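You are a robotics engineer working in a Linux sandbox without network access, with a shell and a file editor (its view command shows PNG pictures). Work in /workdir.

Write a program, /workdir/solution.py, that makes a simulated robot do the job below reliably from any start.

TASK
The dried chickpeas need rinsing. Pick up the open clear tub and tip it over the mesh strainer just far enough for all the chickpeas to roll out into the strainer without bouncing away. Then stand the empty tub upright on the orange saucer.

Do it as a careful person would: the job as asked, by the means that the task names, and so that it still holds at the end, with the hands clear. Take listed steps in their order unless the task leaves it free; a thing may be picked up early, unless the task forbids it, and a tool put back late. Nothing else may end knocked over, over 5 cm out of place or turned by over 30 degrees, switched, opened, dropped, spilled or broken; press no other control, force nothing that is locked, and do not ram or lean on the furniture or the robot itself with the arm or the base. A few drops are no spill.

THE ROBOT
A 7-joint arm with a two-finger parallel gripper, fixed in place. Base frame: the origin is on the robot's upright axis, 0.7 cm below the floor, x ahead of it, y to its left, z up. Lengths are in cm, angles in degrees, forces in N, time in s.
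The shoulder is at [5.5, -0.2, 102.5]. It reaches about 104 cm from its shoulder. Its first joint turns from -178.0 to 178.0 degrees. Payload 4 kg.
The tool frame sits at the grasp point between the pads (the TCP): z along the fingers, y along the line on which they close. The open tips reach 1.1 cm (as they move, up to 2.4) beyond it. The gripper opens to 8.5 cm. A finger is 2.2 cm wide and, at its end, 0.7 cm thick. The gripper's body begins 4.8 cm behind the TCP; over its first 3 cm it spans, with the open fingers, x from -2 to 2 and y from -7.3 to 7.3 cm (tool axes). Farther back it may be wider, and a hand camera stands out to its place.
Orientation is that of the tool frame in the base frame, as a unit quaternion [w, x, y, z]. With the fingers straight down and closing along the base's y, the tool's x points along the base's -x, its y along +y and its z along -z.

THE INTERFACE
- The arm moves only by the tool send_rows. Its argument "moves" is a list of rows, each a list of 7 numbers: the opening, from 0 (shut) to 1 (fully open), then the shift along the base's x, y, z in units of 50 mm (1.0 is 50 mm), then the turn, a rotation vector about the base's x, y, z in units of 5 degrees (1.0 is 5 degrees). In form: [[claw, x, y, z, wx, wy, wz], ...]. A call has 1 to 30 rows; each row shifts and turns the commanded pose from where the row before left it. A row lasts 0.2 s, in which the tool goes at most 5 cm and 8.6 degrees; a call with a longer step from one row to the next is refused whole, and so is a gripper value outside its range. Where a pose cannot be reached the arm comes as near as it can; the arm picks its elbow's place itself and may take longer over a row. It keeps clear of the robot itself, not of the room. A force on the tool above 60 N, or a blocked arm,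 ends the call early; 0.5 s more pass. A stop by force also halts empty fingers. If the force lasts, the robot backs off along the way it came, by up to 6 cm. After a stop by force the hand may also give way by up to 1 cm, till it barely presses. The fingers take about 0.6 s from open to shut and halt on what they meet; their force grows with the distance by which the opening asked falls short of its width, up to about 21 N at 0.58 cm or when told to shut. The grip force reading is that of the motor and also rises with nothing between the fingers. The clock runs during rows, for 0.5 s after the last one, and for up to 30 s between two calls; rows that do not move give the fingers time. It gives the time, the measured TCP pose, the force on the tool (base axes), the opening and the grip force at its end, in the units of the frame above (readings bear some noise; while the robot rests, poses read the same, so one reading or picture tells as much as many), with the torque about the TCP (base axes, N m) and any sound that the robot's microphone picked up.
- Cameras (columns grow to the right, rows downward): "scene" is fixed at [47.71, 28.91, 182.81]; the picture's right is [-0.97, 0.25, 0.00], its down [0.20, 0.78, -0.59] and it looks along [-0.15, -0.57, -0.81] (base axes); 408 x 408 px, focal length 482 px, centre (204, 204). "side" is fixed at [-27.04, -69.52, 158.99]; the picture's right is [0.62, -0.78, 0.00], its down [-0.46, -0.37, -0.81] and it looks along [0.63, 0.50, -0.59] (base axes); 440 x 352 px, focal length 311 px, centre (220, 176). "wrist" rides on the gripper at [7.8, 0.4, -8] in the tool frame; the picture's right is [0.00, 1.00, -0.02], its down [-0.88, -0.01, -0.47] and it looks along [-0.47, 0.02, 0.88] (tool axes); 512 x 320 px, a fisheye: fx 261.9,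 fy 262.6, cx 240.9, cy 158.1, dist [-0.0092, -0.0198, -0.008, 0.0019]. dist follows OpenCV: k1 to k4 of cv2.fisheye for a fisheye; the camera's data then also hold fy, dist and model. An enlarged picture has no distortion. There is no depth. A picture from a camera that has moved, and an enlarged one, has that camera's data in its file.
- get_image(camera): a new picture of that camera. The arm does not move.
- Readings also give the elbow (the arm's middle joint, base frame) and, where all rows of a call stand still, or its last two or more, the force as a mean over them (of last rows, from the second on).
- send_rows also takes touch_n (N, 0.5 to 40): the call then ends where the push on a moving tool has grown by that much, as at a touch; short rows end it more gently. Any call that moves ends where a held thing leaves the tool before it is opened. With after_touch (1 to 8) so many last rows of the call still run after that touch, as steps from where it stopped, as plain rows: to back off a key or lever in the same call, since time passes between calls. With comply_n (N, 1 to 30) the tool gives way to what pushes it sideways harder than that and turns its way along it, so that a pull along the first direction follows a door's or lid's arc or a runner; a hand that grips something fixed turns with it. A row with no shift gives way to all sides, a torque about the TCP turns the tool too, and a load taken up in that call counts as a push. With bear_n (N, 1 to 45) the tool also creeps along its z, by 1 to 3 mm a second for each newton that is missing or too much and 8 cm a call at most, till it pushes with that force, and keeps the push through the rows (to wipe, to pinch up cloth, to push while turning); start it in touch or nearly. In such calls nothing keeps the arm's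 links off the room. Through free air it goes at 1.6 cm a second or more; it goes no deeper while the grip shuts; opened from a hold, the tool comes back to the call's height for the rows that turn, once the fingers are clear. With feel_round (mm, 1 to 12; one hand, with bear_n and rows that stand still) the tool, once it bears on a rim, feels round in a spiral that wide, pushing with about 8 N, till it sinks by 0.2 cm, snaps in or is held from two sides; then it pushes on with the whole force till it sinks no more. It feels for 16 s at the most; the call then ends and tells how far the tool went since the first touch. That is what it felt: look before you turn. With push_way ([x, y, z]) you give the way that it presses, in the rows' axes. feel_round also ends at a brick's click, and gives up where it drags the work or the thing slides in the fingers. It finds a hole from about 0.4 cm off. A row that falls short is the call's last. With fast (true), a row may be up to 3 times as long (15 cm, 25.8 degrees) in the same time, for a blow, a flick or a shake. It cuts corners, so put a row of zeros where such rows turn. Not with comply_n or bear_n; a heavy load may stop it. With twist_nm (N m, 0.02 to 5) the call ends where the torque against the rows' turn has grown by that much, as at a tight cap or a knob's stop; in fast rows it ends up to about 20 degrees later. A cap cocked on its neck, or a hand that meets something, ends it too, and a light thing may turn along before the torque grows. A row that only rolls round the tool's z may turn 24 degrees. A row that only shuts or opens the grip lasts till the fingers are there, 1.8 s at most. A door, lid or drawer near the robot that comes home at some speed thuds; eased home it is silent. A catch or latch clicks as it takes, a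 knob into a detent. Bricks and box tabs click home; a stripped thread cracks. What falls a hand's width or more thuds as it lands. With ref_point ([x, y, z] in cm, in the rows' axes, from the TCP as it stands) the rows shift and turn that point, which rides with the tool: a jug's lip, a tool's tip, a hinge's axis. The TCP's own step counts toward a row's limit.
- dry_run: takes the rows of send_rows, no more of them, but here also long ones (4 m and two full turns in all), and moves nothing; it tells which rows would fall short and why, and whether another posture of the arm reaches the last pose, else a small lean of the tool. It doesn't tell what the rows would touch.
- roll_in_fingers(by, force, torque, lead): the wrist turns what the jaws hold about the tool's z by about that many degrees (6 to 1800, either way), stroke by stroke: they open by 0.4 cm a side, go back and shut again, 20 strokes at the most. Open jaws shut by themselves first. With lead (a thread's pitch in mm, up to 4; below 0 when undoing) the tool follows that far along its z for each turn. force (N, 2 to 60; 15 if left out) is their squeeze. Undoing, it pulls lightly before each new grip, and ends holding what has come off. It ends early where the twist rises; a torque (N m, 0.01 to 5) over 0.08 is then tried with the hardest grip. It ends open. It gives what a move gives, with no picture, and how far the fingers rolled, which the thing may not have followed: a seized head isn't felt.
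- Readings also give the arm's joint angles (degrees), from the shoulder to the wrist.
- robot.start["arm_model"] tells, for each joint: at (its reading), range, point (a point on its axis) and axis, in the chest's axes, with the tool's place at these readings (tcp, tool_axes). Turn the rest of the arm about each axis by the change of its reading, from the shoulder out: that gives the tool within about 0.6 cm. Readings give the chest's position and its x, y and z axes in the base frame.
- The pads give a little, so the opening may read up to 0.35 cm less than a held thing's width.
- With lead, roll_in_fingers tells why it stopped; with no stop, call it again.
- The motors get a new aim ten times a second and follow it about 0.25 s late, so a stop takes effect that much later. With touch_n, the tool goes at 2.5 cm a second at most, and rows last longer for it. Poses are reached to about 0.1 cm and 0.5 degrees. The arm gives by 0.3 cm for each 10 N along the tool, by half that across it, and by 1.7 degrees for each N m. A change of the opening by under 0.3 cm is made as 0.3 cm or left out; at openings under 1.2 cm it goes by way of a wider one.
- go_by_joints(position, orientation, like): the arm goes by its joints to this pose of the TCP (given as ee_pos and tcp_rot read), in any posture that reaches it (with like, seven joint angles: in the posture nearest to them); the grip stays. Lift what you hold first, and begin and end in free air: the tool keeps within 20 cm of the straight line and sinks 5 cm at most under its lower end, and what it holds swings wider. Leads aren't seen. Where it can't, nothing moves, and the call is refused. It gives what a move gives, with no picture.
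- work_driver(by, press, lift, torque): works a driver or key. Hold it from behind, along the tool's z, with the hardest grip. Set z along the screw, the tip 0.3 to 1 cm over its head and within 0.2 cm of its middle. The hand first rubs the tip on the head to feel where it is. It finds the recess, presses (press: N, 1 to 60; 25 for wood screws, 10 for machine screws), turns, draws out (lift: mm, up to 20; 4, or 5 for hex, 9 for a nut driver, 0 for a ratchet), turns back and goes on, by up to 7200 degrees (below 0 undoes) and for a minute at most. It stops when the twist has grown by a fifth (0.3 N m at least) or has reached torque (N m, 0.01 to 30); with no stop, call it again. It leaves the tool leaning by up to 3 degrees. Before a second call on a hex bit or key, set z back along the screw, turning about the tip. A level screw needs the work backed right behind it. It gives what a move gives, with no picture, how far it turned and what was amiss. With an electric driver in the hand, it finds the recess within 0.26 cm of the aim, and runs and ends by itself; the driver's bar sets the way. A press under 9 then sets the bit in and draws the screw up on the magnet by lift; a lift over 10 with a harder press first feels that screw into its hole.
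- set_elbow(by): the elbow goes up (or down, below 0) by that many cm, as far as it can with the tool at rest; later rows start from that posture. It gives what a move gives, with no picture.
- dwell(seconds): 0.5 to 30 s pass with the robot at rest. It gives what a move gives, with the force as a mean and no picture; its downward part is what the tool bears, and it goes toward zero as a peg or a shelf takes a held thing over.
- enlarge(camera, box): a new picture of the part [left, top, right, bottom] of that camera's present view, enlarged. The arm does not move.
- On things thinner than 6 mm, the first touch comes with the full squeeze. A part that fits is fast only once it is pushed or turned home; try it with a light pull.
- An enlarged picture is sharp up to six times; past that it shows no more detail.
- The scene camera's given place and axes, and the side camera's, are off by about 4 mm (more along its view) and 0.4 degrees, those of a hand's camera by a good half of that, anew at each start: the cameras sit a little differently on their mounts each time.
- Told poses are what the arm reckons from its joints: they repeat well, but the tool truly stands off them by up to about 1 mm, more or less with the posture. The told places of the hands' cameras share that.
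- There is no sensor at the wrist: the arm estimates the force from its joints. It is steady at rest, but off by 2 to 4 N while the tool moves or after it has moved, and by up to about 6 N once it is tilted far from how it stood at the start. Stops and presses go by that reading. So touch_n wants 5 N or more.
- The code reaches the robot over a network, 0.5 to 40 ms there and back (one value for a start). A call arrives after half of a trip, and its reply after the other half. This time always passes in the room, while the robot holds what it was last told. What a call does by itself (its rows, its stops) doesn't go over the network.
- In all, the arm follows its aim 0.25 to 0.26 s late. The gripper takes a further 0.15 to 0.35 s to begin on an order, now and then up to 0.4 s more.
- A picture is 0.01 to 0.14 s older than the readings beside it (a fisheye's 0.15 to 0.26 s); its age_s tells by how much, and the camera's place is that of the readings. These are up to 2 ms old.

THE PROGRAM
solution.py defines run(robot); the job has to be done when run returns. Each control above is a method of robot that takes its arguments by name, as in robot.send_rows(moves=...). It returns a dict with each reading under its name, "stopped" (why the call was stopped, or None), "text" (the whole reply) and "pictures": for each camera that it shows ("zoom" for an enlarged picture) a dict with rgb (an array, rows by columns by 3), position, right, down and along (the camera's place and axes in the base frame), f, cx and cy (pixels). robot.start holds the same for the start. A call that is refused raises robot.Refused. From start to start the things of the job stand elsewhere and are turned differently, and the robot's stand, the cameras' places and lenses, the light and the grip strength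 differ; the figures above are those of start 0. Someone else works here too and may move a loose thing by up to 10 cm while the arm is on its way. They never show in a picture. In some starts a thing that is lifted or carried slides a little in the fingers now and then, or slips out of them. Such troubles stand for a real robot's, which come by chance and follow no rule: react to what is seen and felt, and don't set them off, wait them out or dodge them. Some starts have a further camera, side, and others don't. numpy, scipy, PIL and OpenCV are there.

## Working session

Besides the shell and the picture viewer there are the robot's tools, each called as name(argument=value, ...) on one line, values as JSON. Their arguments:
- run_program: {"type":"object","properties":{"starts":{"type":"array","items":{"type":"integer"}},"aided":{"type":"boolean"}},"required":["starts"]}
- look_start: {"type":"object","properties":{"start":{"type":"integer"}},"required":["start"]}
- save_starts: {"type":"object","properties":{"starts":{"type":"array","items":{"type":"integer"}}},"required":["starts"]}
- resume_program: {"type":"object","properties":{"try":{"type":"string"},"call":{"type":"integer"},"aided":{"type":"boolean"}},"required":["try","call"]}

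Start 0 reads:
t: 0.0
ee_pos: [10.7, -36.02, 124.03]
tcp_rot: [0.001, 0.0, 1.0, 0.001]
contact_force: [0.0, 0.0, 0.0]
moment: [0.0, 0.0, 0.0]
grip_width: 8.51
finger_force: 0.0
joint angles: [-69.7, 9.3, 17.5, 60.6, -3.1, 110.6, -94.1]
elbow: [7.9, -6.7, 143.99]
chest position: [-0.0, -0.02, 102.48]
chest axes: [[1.0, 0.0, 0.0], [0.0, 1.0, 0.0], [0.0, 0.0, 1.0]]
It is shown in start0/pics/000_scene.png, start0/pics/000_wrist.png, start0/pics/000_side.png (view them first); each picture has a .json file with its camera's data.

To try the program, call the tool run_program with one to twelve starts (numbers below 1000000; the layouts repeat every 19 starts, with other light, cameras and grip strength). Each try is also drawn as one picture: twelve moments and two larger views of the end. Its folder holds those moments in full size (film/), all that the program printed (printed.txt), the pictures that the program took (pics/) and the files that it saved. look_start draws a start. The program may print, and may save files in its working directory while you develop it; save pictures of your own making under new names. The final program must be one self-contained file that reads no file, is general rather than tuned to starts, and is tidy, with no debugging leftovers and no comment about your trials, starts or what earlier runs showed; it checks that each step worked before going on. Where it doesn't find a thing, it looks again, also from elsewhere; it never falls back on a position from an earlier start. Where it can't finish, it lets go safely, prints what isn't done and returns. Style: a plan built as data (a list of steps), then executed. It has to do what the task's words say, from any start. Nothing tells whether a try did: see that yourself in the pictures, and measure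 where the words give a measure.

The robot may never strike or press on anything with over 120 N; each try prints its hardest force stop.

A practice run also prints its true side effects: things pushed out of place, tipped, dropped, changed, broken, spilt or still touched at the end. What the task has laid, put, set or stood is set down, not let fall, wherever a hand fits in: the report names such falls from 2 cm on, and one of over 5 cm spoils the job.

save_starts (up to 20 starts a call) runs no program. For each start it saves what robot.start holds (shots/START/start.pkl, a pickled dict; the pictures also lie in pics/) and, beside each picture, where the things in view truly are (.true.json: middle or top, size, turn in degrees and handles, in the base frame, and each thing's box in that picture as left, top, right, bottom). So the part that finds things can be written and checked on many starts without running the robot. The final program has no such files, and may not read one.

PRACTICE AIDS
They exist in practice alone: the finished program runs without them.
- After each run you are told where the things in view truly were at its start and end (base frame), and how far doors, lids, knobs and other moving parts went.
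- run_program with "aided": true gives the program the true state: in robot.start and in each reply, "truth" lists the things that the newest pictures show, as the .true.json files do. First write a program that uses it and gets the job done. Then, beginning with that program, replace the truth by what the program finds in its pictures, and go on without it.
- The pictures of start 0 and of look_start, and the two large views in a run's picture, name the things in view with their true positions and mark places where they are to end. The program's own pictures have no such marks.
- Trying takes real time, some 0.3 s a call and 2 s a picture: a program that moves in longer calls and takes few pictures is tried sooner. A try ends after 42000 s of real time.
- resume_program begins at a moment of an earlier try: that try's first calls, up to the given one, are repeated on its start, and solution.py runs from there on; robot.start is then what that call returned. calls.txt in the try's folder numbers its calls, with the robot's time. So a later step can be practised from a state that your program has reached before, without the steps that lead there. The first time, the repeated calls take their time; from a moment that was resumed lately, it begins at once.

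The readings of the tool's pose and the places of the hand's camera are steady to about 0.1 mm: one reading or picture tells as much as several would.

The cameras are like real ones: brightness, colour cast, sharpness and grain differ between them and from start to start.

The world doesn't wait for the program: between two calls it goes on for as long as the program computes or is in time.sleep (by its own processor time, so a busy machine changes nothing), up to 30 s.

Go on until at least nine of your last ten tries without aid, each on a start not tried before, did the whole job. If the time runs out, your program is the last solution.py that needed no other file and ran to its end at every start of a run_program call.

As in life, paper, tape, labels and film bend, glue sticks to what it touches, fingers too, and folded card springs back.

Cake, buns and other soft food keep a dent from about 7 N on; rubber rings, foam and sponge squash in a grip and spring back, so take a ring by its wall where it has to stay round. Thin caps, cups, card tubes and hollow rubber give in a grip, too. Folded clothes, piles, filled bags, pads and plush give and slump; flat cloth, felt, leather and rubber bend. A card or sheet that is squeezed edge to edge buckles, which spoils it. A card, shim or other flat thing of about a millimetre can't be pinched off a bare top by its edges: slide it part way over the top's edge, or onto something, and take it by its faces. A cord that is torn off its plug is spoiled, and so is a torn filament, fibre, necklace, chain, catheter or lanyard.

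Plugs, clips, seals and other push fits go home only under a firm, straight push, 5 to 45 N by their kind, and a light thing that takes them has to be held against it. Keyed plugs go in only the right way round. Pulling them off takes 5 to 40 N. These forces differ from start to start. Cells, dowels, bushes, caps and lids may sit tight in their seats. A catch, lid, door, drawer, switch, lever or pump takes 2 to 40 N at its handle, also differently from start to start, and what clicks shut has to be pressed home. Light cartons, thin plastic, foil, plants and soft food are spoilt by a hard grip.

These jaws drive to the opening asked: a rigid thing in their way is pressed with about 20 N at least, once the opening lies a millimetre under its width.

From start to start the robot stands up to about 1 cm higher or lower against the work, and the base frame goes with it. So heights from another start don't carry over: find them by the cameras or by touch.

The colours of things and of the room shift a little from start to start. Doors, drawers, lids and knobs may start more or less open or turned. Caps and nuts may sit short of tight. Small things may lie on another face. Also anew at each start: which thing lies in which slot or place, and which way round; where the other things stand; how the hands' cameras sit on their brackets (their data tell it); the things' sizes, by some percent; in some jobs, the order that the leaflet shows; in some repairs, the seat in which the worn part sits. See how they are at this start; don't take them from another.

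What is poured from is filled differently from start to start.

```bash
cd /workdir; ls -laR . | head -50; cat start0/pics/*.json; nproc; python3 -c "import cv2, scipy, numpy; print(cv2.__version__, scipy.__version__, numpy.__version__)"
```

```text
.:
total 16
drwxr-xr-x  4 agent agent 4096 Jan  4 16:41 .
drwxr-xr-x 22 root  root  4096 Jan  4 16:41 ..
drwxr-xr-x  2 agent agent 4096 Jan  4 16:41 pics
drwxr-xr-x  3 agent agent 4096 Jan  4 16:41 start0

./pics:
total 8
drwxr-xr-x 2 agent agent 4096 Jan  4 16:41 .
drwxr-xr-x 4 agent agent 4096 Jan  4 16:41 ..

./start0:
total 12
drwxr-xr-x 3 agent agent 4096 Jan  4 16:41 .
drwxr-xr-x 4 agent agent 4096 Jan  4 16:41 ..
drwxr-xr-x 2 agent agent 4096 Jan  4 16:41 pics

./start0/pics:
total 824
drwxr-xr-x 2 agent agent   4096 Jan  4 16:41 .
drwxr-xr-x 3 agent agent   4096 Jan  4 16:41 ..
-rw-r--r-- 1 agent agent    196 Jan  1  1970 000_scene.json
-rw-r--r-- 1 agent agent 274005 Jan  1  1970 000_scene.png
-rw-r--r-- 1 agent agent    198 Jan  1  1970 000_side.json
-rw-r--r-- 1 agent agent 259080 Jan  1  1970 000_side.png
-rw-r--r-- 1 agent agent    272 Jan  1  1970 000_wrist.json
-rw-r--r-- 1 agent agent 283178 Jan  1  1970 000_wrist.png
{"position": [47.71, 28.91, 182.81], "right": [-0.9676, 0.2527, 0.0], "down": [0.2044, 0.7828, -0.5877], "along": [-0.1485, -0.5686, -0.8091], "f": 481.9, "cx": 204.0, "cy": 204.0, "age_s": 0.088}{"position": [-27.04, -69.52, 158.99], "right": [0.6203, -0.7843, 0.0], "down": [-0.4648, -0.3676, -0.8055], "along": [0.6318, 0.4996, -0.5926], "f": 311.2, "cx": 220.0, "cy": 176.0, "age_s": 0.081}{"position": [2.99, -35.67, 132.08], "right": [-0.0044, 0.9997, 0.0219], "down": [0.8794, -0.0066, 0.476], "along": [0.476, 0.0214, -0.8791], "f": 261.9, "cx": 240.9, "cy": 158.1, "fy": 262.6, "dist": [-0.0092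, -0.0198, -0.008, 0.0019], "model": "fisheye", "age_s": 0.196}2
4.12.0 1.16.1 2.3.5
```

View /workdir/start0/pics/000_scene.png

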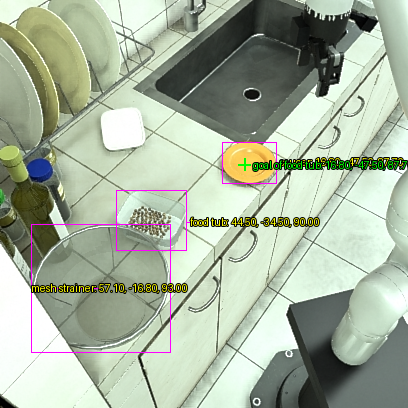

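View /workdir/start0/pics/000_wrist.png

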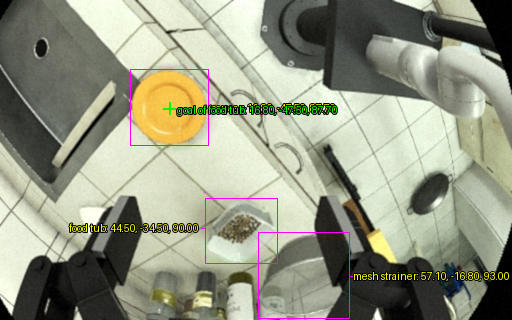

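View /workdir/start0/pics/000_side.png

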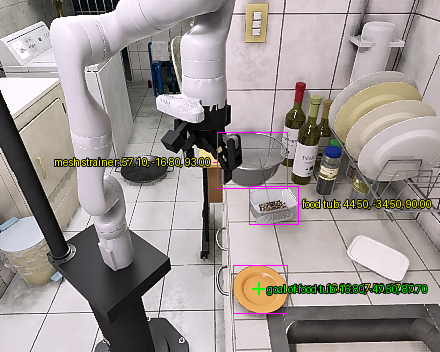

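save_starts(starts=[0,1,2,3,4,5,6,7,8,9,10,11,12,13,14,15,16,17,18])

```text
shots/0: start.pkl, pics/000_scene.true.json, pics/000_wrist.true.json, pics/000_side.true.json
shots/1: start.pkl, pics/000_scene.true.json, pics/000_wrist.true.json, pics/000_side.true.json
shots/2: start.pkl, pics/000_scene.true.json, pics/000_wrist.true.json, pics/000_side.true.json
shots/3: start.pkl, pics/000_scene.true.json, pics/000_wrist.true.json, pics/000_side.true.json
shots/4: start.pkl, pics/000_scene.true.json, pics/000_wrist.true.json, pics/000_side.true.json
shots/5: start.pkl, pics/000_scene.true.json, pics/000_wrist.true.json, pics/000_side.true.json
shots/6: start.pkl, pics/000_scene.true.json, pics/000_wrist.true.json, pics/000_side.true.json
shots/7: start.pkl, pics/000_scene.true.json, pics/000_wrist.true.json, pics/000_side.true.json
shots/8: start.pkl, pics/000_scene.true.json, pics/000_wrist.true.json, pics/000_side.true.json
shots/9: start.pkl, pics/000_scene.true.json, pics/000_wrist.true.json, pics/000_side.true.json
shots/10: start.pkl, pics/000_scene.true.json, pics/000_wrist.true.json, pics/000_side.true.json
shots/11: start.pkl, pics/000_scene.true.json, pics/000_wrist.true.json, pics/000_side.true.json
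shots/12: start.pkl, pics/000_scene.true.json, pics/000_wrist.true.json, pics/000_side.true.json
shots/13: start.pkl, pics/000_scene.true.json, pics/000_wrist.true.json, pics/000_side.true.json
shots/14: start.pkl, pics/000_scene.true.json, pics/000_wrist.true.json, pics/000_side.true.json
shots/15: start.pkl, pics/000_scene.true.json, pics/000_wrist.true.json, pics/000_side.true.json
shots/16: start.pkl, pics/000_scene.true.json, pics/000_wrist.true.json, pics/000_side.true.json
shots/17: start.pkl, pics/000_scene.true.json, pics/000_wrist.true.json, pics/000_side.true.json
shots/18: start.pkl, pics/000_scene.true.json, pics/000_wrist.true.json, pics/000_side.true.json
```

```bash
cd /workdir; ls shots/0 shots/0/pics; cat shots/0/pics/000_scene.true.json; echo; python3 -c "
import pickle
d=pickle.load(open('shots/0/start.pkl','rb'))
for k,v in d.items():
    if k!='pictures': print(k,':',v)
for k,v in d['pictures'].items():
    print(k,{a:(b if a!='rgb' else b.shape) for a,b in v.items()})
"
python3 -c "
import json,pickle
for s in range(19):
    d=pickle.load(open(f'shots/{s}/start.pkl','rb'))
    print(s,d['ee_pos'],d['tcp_rot'],list(d['pictures']), [p['rgb'].shape for p in d['pictures'].values()])
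    t=json.load(open(f'shots/{s}/pics/000_scene.true.json'))
    print(t)
"
```

```text
shots/0:
pics
start.pkl

shots/0/pics:
000_scene.json
000_scene.png
000_scene.true.json
000_side.json
000_side.png
000_side.true.json
000_wrist.json
000_wrist.png
000_wrist.true.json
{"time_s": 0.0, "things": [{"name": "food tub", "centre": [44.5, -34.5, 90.0], "size": [14.6, 10.8, 6.2], "yaw": 144.0, "tilt": 0, "foot_top_z": [86.9, 93.1], "box": [116, 190, 186, 250]}, {"name": "mesh strainer", "centre": [57.1, -16.8, 93.0], "size": [25.4, 24.8, 12.3], "yaw": -34.0, "tilt": 0, "foot_top_z": [86.9, 99.1], "box": [31, 224, 170, 352]}, {"name": "saucer", "centre": [16.8, -47.5, 87.7], "size": [14.0, 14.0, 1.8], "yaw": -153.0, "tilt": 0, "foot_top_z": [86.9, 88.6], "box": [222, 142, 276, 183]}]}
stopped : None
text : t: 0.0
ee_pos: [10.7, -36.02, 124.03]
tcp_rot: [0.001, 0.0, 1.0, 0.001]
contact_force: [0.0, 0.0, 0.0]
moment: [0.0, 0.0, 0.0]
grip_width: 8.51
finger_force: 0.0
joint angles: [-69.7, 9.3, 17.5, 60.6, -3.1, 110.6, -94.1]
elbow: [7.9, -6.7, 143.99]
chest position: [-0.0, -0.02, 102.48]
chest axes: [[1.0, 0.0, 0.0], [0.0, 1.0, 0.0], [0.0, 0.0, 1.0]]
t : 0.0
ee_pos : [10.7, -36.02, 124.03]
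tcp_rot : [0.001, 0.0, 1.0, 0.001]
contact_force : [0.0, 0.0, 0.0]
moment : [0.0, 0.0, 0.0]
grip_width : 8.51
finger_force : 0.0
joint angles : [-69.7, 9.3, 17.5, 60.6, -3.1, 110.6, -94.1]
elbow : [7.9, -6.7, 143.99]
chest position : [-0.0, -0.02, 102.48]
chest axes : [[1.0, 0.0, 0.0], [0.0, 1.0, 0.0], [0.0, 0.0, 1.0]]
arm_model : {'at': [-69.69, 9.27, 17.48, 60.59, -3.07, 110.6, -94.15], 'range': [[-175.0, 175.0], [-126.0, 126.0], [-175.0, 175.0], [2.0, 145.0], [-175.0, 175.0], [-117.0, 117.0], [-175.0, 175.0]], 'point': [[6.0, 0.0, -12.84], [5.5, -0.19, 0.0], [6.07, -3.59, 20.76], [7.89, -6.73, 41.5], [9.91, -26.16, 48.78], [10.64, -36.06, 52.49], [10.68, -36.04, 35.75]], 'axis': [[0.0, 0.0, 1.0], [0.9379, 0.347, 0.0], [-0.0559, 0.151, -0.9869], [0.9974, 0.053, -0.0484], [-0.0667, 0.9341, -0.3509], [0.9974, 0.0719, 0.0017], [-0.0016, -0.0012, 1.0]], 'slides': [False, False, False, False, False, False, False], 'tcp': [10.7, -36.02, 21.54], 'tool_axes': [[-1.0, 0.0005, -0.0016], [0.0005, 1.0, 0.0012], [0.0016, 0.0012, -1.0]]}
scene {'position': array([ 47.71,  28.91, 182.81]), 'right': array([-0.9676,  0.2527,  0.    ]), 'down': array([ 0.2044,  0.7828, -0.5877]), 'along': array([-0.1485, -0.5686, -0.8091]), 'f': 481.9, 'cx': 204.0, 'cy': 204.0, 'age_s': 0.088, 'rgb': (408, 408, 3)}
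wrist {'position': array([  2.99, -35.67, 132.08]), 'right': array([-0.0044,  0.9997,  0.0219]), 'down': array([ 0.8794, -0.0066,  0.476 ]), 'along': array([ 0.476 ,  0.0214, -0.8791]), 'f': 261.9, 'cx': 240.9, 'cy': 158.1, 'fy': 262.6, 'dist': array([-0.0092, -0.0198, -0.008 ,  0.0019]), 'model': 'fisheye', 'age_s': 0.196, 'rgb': (320, 512, 3)}
side {'position': array([-27.04, -69.52, 158.99]), 'right': array([ 0.6203, -0.7843,  0.    ]), 'down': array([-0.4648, -0.3676, -0.8055]), 'along': array([ 0.6318,  0.4996, -0.5926]), 'f': 311.2, 'cx': 220.0, 'cy': 176.0, 'age_s': 0.081, 'rgb': (352, 440, 3)}
0 [10.7, -36.02, 124.03] [0.001, 0.0, 1.0, 0.001] ['scene', 'wrist', 'side'] [(408, 408, 3), (320, 512, 3), (352, 440, 3)]
{'time_s': 0.0, 'things': [{'name': 'food tub', 'centre': [44.5, -34.5, 90.0], 'size': [14.6, 10.8, 6.2], 'yaw': 144.0, 'tilt': 0, 'foot_top_z': [86.9, 93.1], 'box': [116, 190, 186, 250]}, {'name': 'mesh strainer', 'centre': [57.1, -16.8, 93.0], 'size': [25.4, 24.8, 12.3], 'yaw': -34.0, 'tilt': 0, 'foot_top_z': [86.9, 99.1], 'box': [31, 224, 170, 352]}, {'name': 'saucer', 'centre': [16.8, -47.5, 87.7], 'size': [14.0, 14.0, 1.8], 'yaw': -153.0, 'tilt': 0, 'foot_top_z': [86.9, 88.6], 'box': [222, 142, 276, 183]}]}
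1 [22.81, -29.95, 122.53] [0.001, -0.001, 1.0, -0.001] ['scene', 'wrist', 'side'] [(408, 408, 3), (320, 512, 3), (352, 440, 3)]
{'time_s': 0.0, 'things': [{'name': 'food tub', 'centre': [54.9, -19.1, 88.4], 'size': [14.6, 10.8, 6.2], 'yaw': -38.0, 'tilt': 0, 'foot_top_z': [85.3, 91.5], 'box': [205, 249, 276, 314]}, {'name': 'mesh strainer', 'centre': [67.7, -4.2, 91.4], 'size': [25.4, 24.8, 12.3], 'yaw': -31.0, 'tilt': 0, 'foot_top_z': [85.3, 97.5], 'box': [228, 173, 338, 262]}, {'name': 'saucer', 'centre': [50.9, -36.8, 86.2], 'size': [14.0, 14.0, 1.8], 'yaw': 127.0, 'tilt': 0, 'foot_top_z': [85.3, 87.0], 'box': [199, 327, 270, 393]}]}
2 [33.87, -16.43, 123.99] [0.001, -0.001, 1.0, 0.0] ['scene', 'wrist', 'side'] [(408, 408, 3), (320, 512, 3), (352, 440, 3)]
{'time_s': 0.0, 'things': [{'name': 'food tub', 'centre': [43.9, -39.2, 89.8], 'size': [14.6, 10.8, 6.2], 'yaw': -61.0, 'tilt': 0, 'foot_top_z': [86.7, 93.0], 'box': [201, 243, 265, 302]}, {'name': 'mesh strainer', 'centre': [61.6, -20.1, 92.9], 'size': [25.4, 24.8, 12.3], 'yaw': -53.0, 'tilt': 0, 'foot_top_z': [86.7, 99.0], 'box': [210, 161, 303, 235]}, {'name': 'saucer', 'centre': [36.7, -59.4, 87.6], 'size': [14.0, 14.0, 1.8], 'yaw': 132.0, 'tilt': 0, 'foot_top_z': [86.7, 88.5], 'box': [214, 326, 281, 389]}, {'name': 'bottom light switch', 'centre': [70.5, -13.1, 136.4], 'handles': [[70.2, -13.5, 136.4]], 'moves': 'turns', 'axis': [0.0, 0.0, 1.0], 'pivot': [70.7, -12.9, 136.4], 'now': 20.0, 'shut_open': [0.0, 20.0], 'box': [279, 35, 291, 45]}, {'name': 'middle light switch', 'centre': [70.5, -13.1, 138.8], 'handles': [[70.2, -13.5, 138.8]], 'moves': 'turns', 'axis': [0.0, 0.0, 1.0], 'pivot': [70.7, -12.9, 138.8], 'now': 20.0, 'shut_open': [0.0, 20.0], 'box': [281, 24, 292, 35]}, {'name': 'top light switch', 'centre':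 [70.5, -13.1, 141.2], 'handles': [[70.2, -13.5, 141.2]], 'moves': 'turns', 'axis': [0.0, 0.0, 1.0], 'pivot': [70.7, -12.9, 141.2], 'now': 20.0, 'shut_open': [0.0, 20.0], 'box': [282, 14, 294, 24]}]}
3 [33.31, -17.54, 123.36] [0.001, 0.001, 1.0, -0.001] ['scene', 'wrist', 'side'] [(408, 408, 3), (320, 512, 3), (352, 440, 3)]
{'time_s': 0.0, 'things': [{'name': 'food tub', 'centre': [51.8, -24.6, 89.3], 'size': [14.6, 10.8, 6.2], 'yaw': -120.0, 'tilt': 0, 'foot_top_z': [86.1, 92.4], 'box': [204, 229, 256, 291]}, {'name': 'mesh strainer', 'centre': [67.6, -4.8, 92.3], 'size': [25.4, 24.8, 12.3], 'yaw': -47.0, 'tilt': 0, 'foot_top_z': [86.1, 98.4], 'box': [229, 146, 325, 226]}, {'name': 'saucer', 'centre': [47.7, -47.9, 87.0], 'size': [14.0, 14.0, 1.8], 'yaw': 117.0, 'tilt': 0, 'foot_top_z': [86.1, 87.9], 'box': [196, 324, 259, 387]}]}
4 [16.51, -33.81, 122.67] [0.0, 0.0, 1.0, 0.001] ['scene', 'wrist', 'side'] [(408, 408, 3), (320, 512, 3), (352, 440, 3)]
{'time_s': 0.0, 'things': [{'name': 'food tub', 'centre': [41.5, -35.6, 88.6], 'size': [14.6, 10.8, 6.2], 'yaw': 33.0, 'tilt': 0, 'foot_top_z': [85.5, 91.7], 'box': [207, 234, 266, 299]}, {'name': 'mesh strainer', 'centre': [59.8, -21.9, 91.6], 'size': [25.4, 24.8, 12.3], 'yaw': -44.0, 'tilt': 0, 'foot_top_z': [85.5, 97.8], 'box': [222, 152, 323, 234]}, {'name': 'saucer', 'centre': [26.6, -49.3, 86.4], 'size': [14.0, 14.0, 1.8], 'yaw': 153.0, 'tilt': 0, 'foot_top_z': [85.5, 87.3], 'box': [176, 314, 241, 376]}]}
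5 [31.74, -20.23, 124.27] [0.001, 0.0, 1.0, 0.0] ['scene', 'wrist', 'side'] [(408, 408, 3), (320, 512, 3), (352, 440, 3)]
{'time_s': 0.0, 'things': [{'name': 'food tub', 'centre': [59.6, -35.8, 90.2], 'size': [14.6, 10.8, 6.2], 'yaw': 160.0, 'tilt': 0, 'foot_top_z': [87.0, 93.3], 'box': [220, 219, 281, 272]}, {'name': 'mesh strainer', 'centre': [68.2, -11.9, 93.2], 'size': [25.4, 24.8, 12.3], 'yaw': -55.0, 'tilt': 0, 'foot_top_z': [87.0, 99.3], 'box': [156, 140, 250, 217]}, {'name': 'saucer', 'centre': [43.7, -56.0, 87.9], 'size': [14.0, 14.0, 1.8], 'yaw': -121.0, 'tilt': 0, 'foot_top_z': [87.0, 88.8], 'box': [247, 306, 308, 358]}]}
6 [35.77, -11.71, 123.45] [0.0, 0.0, 1.0, 0.001] ['scene', 'wrist', 'side'] [(408, 408, 3), (320, 512, 3), (352, 440, 3)]
{'time_s': 0.0, 'things': [{'name': 'food tub', 'centre': [48.6, -32.9, 89.4], 'size': [14.6, 10.8, 6.2], 'yaw': -8.0, 'tilt': 0, 'foot_top_z': [86.3, 92.5], 'box': [212, 222, 270, 275]}, {'name': 'mesh strainer', 'centre': [65.2, -17.6, 92.4], 'size': [25.4, 24.8, 12.3], 'yaw': -53.0, 'tilt': 0, 'foot_top_z': [86.3, 98.5], 'box': [206, 144, 293, 217]}, {'name': 'saucer', 'centre': [31.0, -51.6, 87.2], 'size': [14.0, 14.0, 1.8], 'yaw': -139.0, 'tilt': 0, 'foot_top_z': [86.3, 88.0], 'box': [208, 314, 267, 373]}, {'name': 'bottom light switch', 'centre': [74.7, -8.3, 136.0], 'handles': [[74.4, -8.7, 136.0]], 'moves': 'turns', 'axis': [0.0, 0.0, 1.0], 'pivot': [74.9, -8.0, 136.0], 'now': 20.0, 'shut_open': [0.0, 20.0], 'box': [260, 22, 271, 31]}, {'name': 'middle light switch', 'centre': [74.7, -8.3, 138.4], 'handles': [[74.4, -8.7, 138.4]], 'moves': 'turns', 'axis': [0.0, 0.0, 1.0], 'pivot': [74.9, -8.0, 138.4], 'now': 20.0, 'shut_open': [0.0, 20.0], 'box': [261, 12, 273, 22]}, {'name': 'top light switch', 'centre': [74.7, -8.3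, 140.8], 'handles': [[74.4, -8.7, 140.8]], 'moves': 'turns', 'axis': [0.0, 0.0, 1.0], 'pivot': [74.9, -8.0, 140.8], 'now': 20.0, 'shut_open': [0.0, 20.0], 'box': [262, 1, 274, 11]}]}
7 [8.75, -36.55, 123.81] [0.001, 0.0, 1.0, 0.0] ['scene', 'wrist', 'side'] [(408, 408, 3), (320, 512, 3), (352, 440, 3)]
{'time_s': 0.0, 'things': [{'name': 'food tub', 'centre': [60.4, -41.3, 89.7], 'size': [14.6, 10.8, 6.2], 'yaw': 143.0, 'tilt': 0, 'foot_top_z': [86.6, 92.9], 'box': [260, 248, 323, 296]}, {'name': 'mesh strainer', 'centre': [65.4, -12.0, 92.8], 'size': [25.4, 24.8, 12.3], 'yaw': -37.0, 'tilt': 0, 'foot_top_z': [86.6, 98.9], 'box': [190, 163, 280, 233]}, {'name': 'saucer', 'centre': [36.8, -46.7, 87.5], 'size': [14.0, 14.0, 1.8], 'yaw': -154.0, 'tilt': 0, 'foot_top_z': [86.6, 88.4], 'box': [192, 310, 258, 365]}]}
8 [37.27, -5.0, 124.32] [0.0, 0.0, 1.0, 0.002] ['scene', 'wrist', 'side'] [(408, 408, 3), (320, 512, 3), (352, 440, 3)]
{'time_s': 0.0, 'things': [{'name': 'food tub', 'centre': [53.7, -34.9, 90.2], 'size': [14.6, 10.8, 6.2], 'yaw': 109.0, 'tilt': 0, 'foot_top_z': [87.1, 93.3], 'box': [216, 242, 280, 291]}, {'name': 'mesh strainer', 'centre': [66.7, -11.0, 93.3], 'size': [25.4, 24.8, 12.3], 'yaw': -34.0, 'tilt': 0, 'foot_top_z': [87.1, 99.4], 'box': [118, 166, 218, 245]}, {'name': 'saucer', 'centre': [43.7, -49.3, 88.0], 'size': [14.0, 14.0, 1.8], 'yaw': 121.0, 'tilt': 0, 'foot_top_z': [87.1, 88.9], 'box': [271, 291, 336, 343]}, {'name': 'bottom light switch', 'centre': [73.9, -2.0, 136.8], 'handles': [[73.6, -2.4, 136.8]], 'moves': 'turns', 'axis': [0.0, 0.0, 1.0], 'pivot': [74.0, -1.7, 136.8], 'now': 20.0, 'shut_open': [0.0, 20.0], 'box': [128, 30, 139, 41]}, {'name': 'middle light switch', 'centre': [73.9, -2.0, 139.2], 'handles': [[73.6, -2.4, 139.2]], 'moves':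 'turns', 'axis': [0.0, 0.0, 1.0], 'pivot': [74.0, -1.7, 139.2], 'now': 20.0, 'shut_open': [0.0, 20.0], 'box': [127, 18, 138, 30]}, {'name': 'top light switch', 'centre': [73.9, -2.0, 141.6], 'handles': [[73.6, -2.4, 141.6]], 'moves': 'turns', 'axis': [0.0, 0.0, 1.0], 'pivot': [74.0, -1.7, 141.6], 'now': 20.0, 'shut_open': [0.0, 20.0], 'box': [126, 7, 137, 19]}]}
9 [32.91, -18.22, 123.74] [0.0, 0.0, 1.0, 0.0] ['scene', 'wrist', 'side'] [(408, 408, 3), (320, 512, 3), (352, 440, 3)]
{'time_s': 0.0, 'things': [{'name': 'food tub', 'centre': [46.0, -38.0, 89.7], 'size': [14.6, 10.8, 6.2], 'yaw': 155.0, 'tilt': 0, 'foot_top_z': [86.5, 92.8], 'box': [223, 250, 286, 300]}, {'name': 'mesh strainer', 'centre': [59.6, -15.1, 92.7], 'size': [25.4, 24.8, 12.3], 'yaw': -55.0, 'tilt': 0, 'foot_top_z': [86.5, 98.8], 'box': [203, 149, 298, 226]}, {'name': 'saucer', 'centre': [32.4, -48.6, 87.4], 'size': [14.0, 14.0, 1.8], 'yaw': 124.0, 'tilt': 0, 'foot_top_z': [86.5, 88.3], 'box': [197, 311, 260, 371]}, {'name': 'bottom light switch', 'centre': [69.5, -6.8, 136.2], 'handles': [[69.2, -7.2, 136.2]], 'moves': 'turns', 'axis': [0.0, 0.0, 1.0], 'pivot': [69.7, -6.5, 136.2], 'now': 20.0, 'shut_open': [0.0, 20.0], 'box': [274, 18, 287, 29]}, {'name': 'middle light switch', 'centre': [69.5, -6.8, 138.6], 'handles': [[69.2, -7.2, 138.6]], 'moves': 'turns', 'axis': [0.0, 0.0, 1.0], 'pivot': [69.7, -6.5, 138.6], 'now': 20.0, 'shut_open': [0.0, 20.0], 'box': [276, 7, 288, 18]}, {'name': 'top light switch', 'centre': [69.5, -6.8, 141.0], 'handles': [[69.2, -7.2, 141.0]], 'moves': 'turns', 'axis': [0.0, 0.0, 1.0], 'pivot': [69.7, -6.5, 141.0], 'now': 20.0, 'shut_open': [0.0, 20.0], 'box': [277, 0, 290, 7]}]}
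10 [25.33, -27.82, 123.71] [-0.001, 0.0, 1.0, 0.002] ['scene', 'wrist', 'side'] [(408, 408, 3), (320, 512, 3), (352, 440, 3)]
{'time_s': 0.0, 'things': [{'name': 'food tub', 'centre': [53.9, -30.9, 89.7], 'size': [14.6, 10.8, 6.2], 'yaw': 165.0, 'tilt': 0, 'foot_top_z': [86.6, 92.8], 'box': [110, 178, 188, 240]}, {'name': 'mesh strainer', 'centre': [64.2, -5.9, 92.7], 'size': [25.4, 24.8, 12.3], 'yaw': -57.0, 'tilt': 0, 'foot_top_z': [86.6, 98.8], 'box': [14, 237, 178, 389]}, {'name': 'saucer', 'centre': [37.2, -44.5, 87.5], 'size': [14.0, 14.0, 1.8], 'yaw': 48.0, 'tilt': 0, 'foot_top_z': [86.6, 88.3], 'box': [189, 135, 253, 182]}]}
11 [20.01, -31.87, 123.42] [0.0, 0.0, 1.0, 0.0] ['scene', 'wrist', 'side'] [(408, 408, 3), (320, 512, 3), (352, 440, 3)]
{'time_s': 0.0, 'things': [{'name': 'food tub', 'centre': [59.4, -34.1, 89.4], 'size': [14.6, 10.8, 6.2], 'yaw': 51.0, 'tilt': 0, 'foot_top_z': [86.2, 92.5], 'box': [108, 172, 182, 239]}, {'name': 'mesh strainer', 'centre': [65.5, -5.1, 92.4], 'size': [25.4, 24.8, 12.3], 'yaw': -36.0, 'tilt': 0, 'foot_top_z': [86.2, 98.5], 'box': [25, 227, 171, 367]}, {'name': 'saucer', 'centre': [46.4, -46.7, 87.1], 'size': [14.0, 14.0, 1.8], 'yaw': -7.0, 'tilt': 0, 'foot_top_z': [86.2, 88.0], 'box': [177, 158, 236, 196]}]}
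12 [15.52, -34.26, 123.2] [0.0, 0.001, 1.0, 0.0] ['scene', 'wrist', 'side'] [(408, 408, 3), (320, 512, 3), (352, 440, 3)]
{'time_s': 0.0, 'things': [{'name': 'food tub', 'centre': [56.6, -35.1, 89.1], 'size': [14.6, 10.8, 6.2], 'yaw': -65.0, 'tilt': 0, 'foot_top_z': [86.0, 92.2], 'box': [237, 230, 294, 278]}, {'name': 'mesh strainer', 'centre': [64.8, -10.2, 92.1], 'size': [25.4, 24.8, 12.3], 'yaw': -51.0, 'tilt': 0, 'foot_top_z': [86.0, 98.3], 'box': [171, 153, 258, 224]}, {'name': 'saucer', 'centre': [36.7, -45.1, 86.9], 'size': [14.0, 14.0, 1.8], 'yaw': -121.0, 'tilt': 0, 'foot_top_z': [86.0, 87.8], 'box': [222, 304, 283, 359]}]}
13 [20.16, -31.71, 126.11] [0.0, 0.001, 1.0, 0.0] ['scene', 'wrist', 'side'] [(408, 408, 3), (320, 512, 3), (352, 440, 3)]
{'time_s': 0.0, 'things': [{'name': 'food tub', 'centre': [57.4, -36.3, 89.6], 'size': [14.6, 10.8, 6.2], 'yaw': 113.0, 'tilt': 0, 'foot_top_z': [86.5, 92.7], 'box': [215, 267, 265, 332]}, {'name': 'mesh strainer', 'centre': [68.0, -11.6, 92.6], 'size': [25.4, 24.8, 12.3], 'yaw': -58.0, 'tilt': 0, 'foot_top_z': [86.5, 98.7], 'box': [255, 169, 361, 262]}, {'name': 'saucer', 'centre': [51.3, -52.6, 87.3], 'size': [14.0, 14.0, 1.8], 'yaw': 44.0, 'tilt': 0, 'foot_top_z': [86.5, 88.2], 'box': [162, 330, 224, 394]}]}
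14 [35.75, -11.71, 124.29] [0.0, 0.0, 1.0, 0.0] ['scene', 'wrist', 'side'] [(408, 408, 3), (320, 512, 3), (352, 440, 3)]
{'time_s': 0.0, 'things': [{'name': 'food tub', 'centre': [55.1, -37.0, 90.2], 'size': [14.6, 10.8, 6.2], 'yaw': -42.0, 'tilt': 0, 'foot_top_z': [87.1, 93.3], 'box': [217, 218, 279, 272]}, {'name': 'mesh strainer', 'centre': [63.8, -14.2, 93.2], 'size': [25.4, 24.8, 12.3], 'yaw': -56.0, 'tilt': 0, 'foot_top_z': [87.1, 99.4], 'box': [128, 154, 224, 232]}, {'name': 'saucer', 'centre': [38.7, -55.6, 88.0], 'size': [14.0, 14.0, 1.8], 'yaw': -58.0, 'tilt': 0, 'foot_top_z': [87.1, 88.9], 'box': [280, 294, 343, 348]}, {'name': 'bottom light switch', 'centre': [73.5, -5.7, 136.8], 'handles': [[73.2, -6.1, 136.8]], 'moves': 'turns', 'axis': [0.0, 0.0, 1.0], 'pivot': [73.7, -5.4, 136.8], 'now': 20.0, 'shut_open': [0.0, 20.0], 'box': [145, 21, 156, 33]}, {'name': 'middle light switch', 'centre': [73.5, -5.7, 139.2], 'handles': [[73.2, -6.1, 139.2]], 'moves': 'turns', 'axis': [0.0, 0.0, 1.0], 'pivot': [73.7, -5.4, 139.2], 'now': 20.0, 'shut_open': [0.0, 20.0], 'box': [144, 10, 155, 22]}, {'name': 'top light switch', 'centre': [73.5, -5.7, 141.6], 'handles': [[73.2, -6.1, 141.6]], 'moves': 'turns', 'axis': [0.0, 0.0, 1.0], 'pivot': [73.7, -5.4, 141.6], 'now': 20.0, 'shut_open': [0.0, 20.0], 'box': [143, 0, 154, 11]}]}
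15 [32.81, -18.32, 123.82] [0.002, 0.001, 1.0, 0.0] ['scene', 'wrist', 'side'] [(408, 408, 3), (320, 512, 3), (352, 440, 3)]
{'time_s': 0.0, 'things': [{'name': 'food tub', 'centre': [59.0, -35.7, 89.7], 'size': [14.6, 10.8, 6.2], 'yaw': -40.0, 'tilt': 0, 'foot_top_z': [86.6, 92.8], 'box': [229, 227, 285, 271]}, {'name': 'mesh strainer', 'centre': [65.3, -10.3, 92.7], 'size': [25.4, 24.8, 12.3], 'yaw': -39.0, 'tilt': 0, 'foot_top_z': [86.6, 98.8], 'box': [178, 155, 263, 220]}, {'name': 'saucer', 'centre': [41.1, -53.4, 87.5], 'size': [14.0, 14.0, 1.8], 'yaw': 177.0, 'tilt': 0, 'foot_top_z': [86.6, 88.3], 'box': [213, 305, 278, 360]}]}
16 [32.25, -19.28, 122.74] [0.0, -0.001, 1.0, -0.001] ['scene', 'wrist', 'side'] [(408, 408, 3), (320, 512, 3), (352, 440, 3)]
{'time_s': 0.0, 'things': [{'name': 'food tub', 'centre': [49.4, -31.9, 88.7], 'size': [14.6, 10.8, 6.2], 'yaw': -168.0, 'tilt': 0, 'foot_top_z': [85.6, 91.8], 'box': [146, 207, 229, 283]}, {'name': 'mesh strainer', 'centre': [64.7, -15.0, 91.7], 'size': [25.4, 24.8, 12.3], 'yaw': -29.0, 'tilt': 0, 'foot_top_z': [85.6, 97.8], 'box': [84, 259, 213, 408]}, {'name': 'saucer', 'centre': [45.7, -60.3, 86.5], 'size': [14.0, 14.0, 1.8], 'yaw': 137.0, 'tilt': 0, 'foot_top_z': [85.6, 87.3], 'box': [132, 122, 193, 168]}]}
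17 [36.12, -10.53, 123.9] [0.0, -0.001, 1.0, 0.0] ['scene', 'wrist', 'side'] [(408, 408, 3), (320, 512, 3), (352, 440, 3)]
{'time_s': 0.0, 'things': [{'name': 'food tub', 'centre': [46.3, -24.5, 89.8], 'size': [14.6, 10.8, 6.2], 'yaw': 129.0, 'tilt': 0, 'foot_top_z': [86.7, 92.9], 'box': [192, 221, 241, 261]}, {'name': 'mesh strainer', 'centre': [62.5, -10.2, 92.8], 'size': [25.4, 24.8, 12.3], 'yaw': -58.0, 'tilt': 0, 'foot_top_z': [86.7, 99.0], 'box': [156, 155, 235, 221]}, {'name': 'saucer', 'centre': [35.4, -50.1, 87.6], 'size': [14.0, 14.0, 1.8], 'yaw': -111.0, 'tilt': 0, 'foot_top_z': [86.7, 88.5], 'box': [259, 275, 307, 313]}, {'name': 'bottom light switch', 'centre': [72.4, -1.6, 136.4], 'handles': [[72.2, -2.0, 136.4]], 'moves': 'turns', 'axis': [0.0, 0.0, 1.0], 'pivot': [72.6, -1.4, 136.4], 'now': 20.0, 'shut_open': [0.0, 20.0], 'box': [177, 55, 185, 63]}, {'name': 'middle light switch', 'centre': [72.4, -1.6, 138.8], 'handles': [[72.2, -2.0, 138.8]], 'moves': 'turns', 'axis': [0.0, 0.0, 1.0], 'pivot': [72.6, -1.4, 138.8], 'now': 20.0, 'shut_open': [0.0, 20.0], 'box': [177, 48, 185, 56]}, {'name': 'top light switch', 'centre': [72.4, -1.6, 141.2], 'handles': [[72.2, -2.0, 141.2]], 'moves': 'turns', 'axis': [0.0, 0.0, 1.0], 'pivot': [72.6, -1.4, 141.2], 'now': 20.0, 'shut_open': [0.0, 20.0], 'box': [176, 40, 185, 49]}]}
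18 [33.26, -17.58, 126.41] [-0.001, 0.001, 1.0, 0.0] ['scene', 'wrist', 'side'] [(408, 408, 3), (320, 512, 3), (352, 440, 3)]
{'time_s': 0.0, 'things': [{'name': 'food tub', 'centre': [47.8, -33.8, 90.0], 'size': [14.6, 10.8, 6.2], 'yaw': 0.0, 'tilt': 0, 'foot_top_z': [86.9, 93.2], 'box': [155, 199, 234, 262]}, {'name': 'mesh strainer', 'centre': [63.9, -14.1, 93.1], 'size': [25.4, 24.8, 12.3], 'yaw': -64.0, 'tilt': 0, 'foot_top_z': [86.9, 99.2], 'box': [30, 233, 191, 383]}, {'name': 'saucer', 'centre': [37.6, -56.0, 87.8], 'size': [14.0, 14.0, 1.8], 'yaw': -44.0, 'tilt': 0, 'foot_top_z': [86.9, 88.7], 'box': [197, 138, 258, 179]}, {'name': 'bottom light switch', 'centre': [73.9, -5.4, 136.6], 'handles': [[73.6, -5.7, 136.6]], 'moves': 'turns', 'axis': [0.0, 0.0, 1.0], 'pivot': [74.1, -5.1, 136.6], 'now': 20.0, 'shut_open': [0.0, 20.0]}, {'name': 'middle light switch', 'centre': [73.9, -5.4, 139.0], 'handles': [[73.6, -5.7, 139.0]], 'moves': 'turns', 'axis': [0.0, 0.0, 1.0], 'pivot': [74.1, -5.1, 139.0], 'now': 20.0, 'shut_open': [0.0, 20.0]}, {'name': 'top light switch', 'centre': [73.9, -5.4, 141.4], 'handles': [[73.6, -5.7, 141.4]], 'moves': 'turns', 'axis': [0.0, 0.0, 1.0], 'pivot': [74.1, -5.1, 141.4], 'now': 20.0, 'shut_open': [0.0, 20.0]}]}
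```

```bash
cd /workdir; mkdir -p dev; cat > dev/sheet.py <<'E'
import pickle,numpy as np,cv2
for cam,cols in (('scene',4),('wrist',3)):
    ims=[]
    for s in range(19):
        d=pickle.load(open(f'shots/{s}/start.pkl','rb'))
        im=d['pictures'][cam]['rgb'][:,:,::-1].copy()
        cv2.putText(im,str(s),(5,20),0,0.7,(0,0,255),2)
        ims.append(im)
    while len(ims)%cols: ims.append(0*ims[0])
    rows=[np.hstack(ims[i:i+cols]) for i in range(0,len(ims),cols)]
    if cam=='scene':
        cv2.imwrite('dev/scene_a.png',np.vstack(rows[:3]));cv2.imwrite('dev/scene_b.png',np.vstack(rows[3:]))
    else:
        cv2.imwrite('dev/wrist_a.png',np.vstack(rows[:4]))
E
python3 dev/sheet.py
```

```text
(no output)
```

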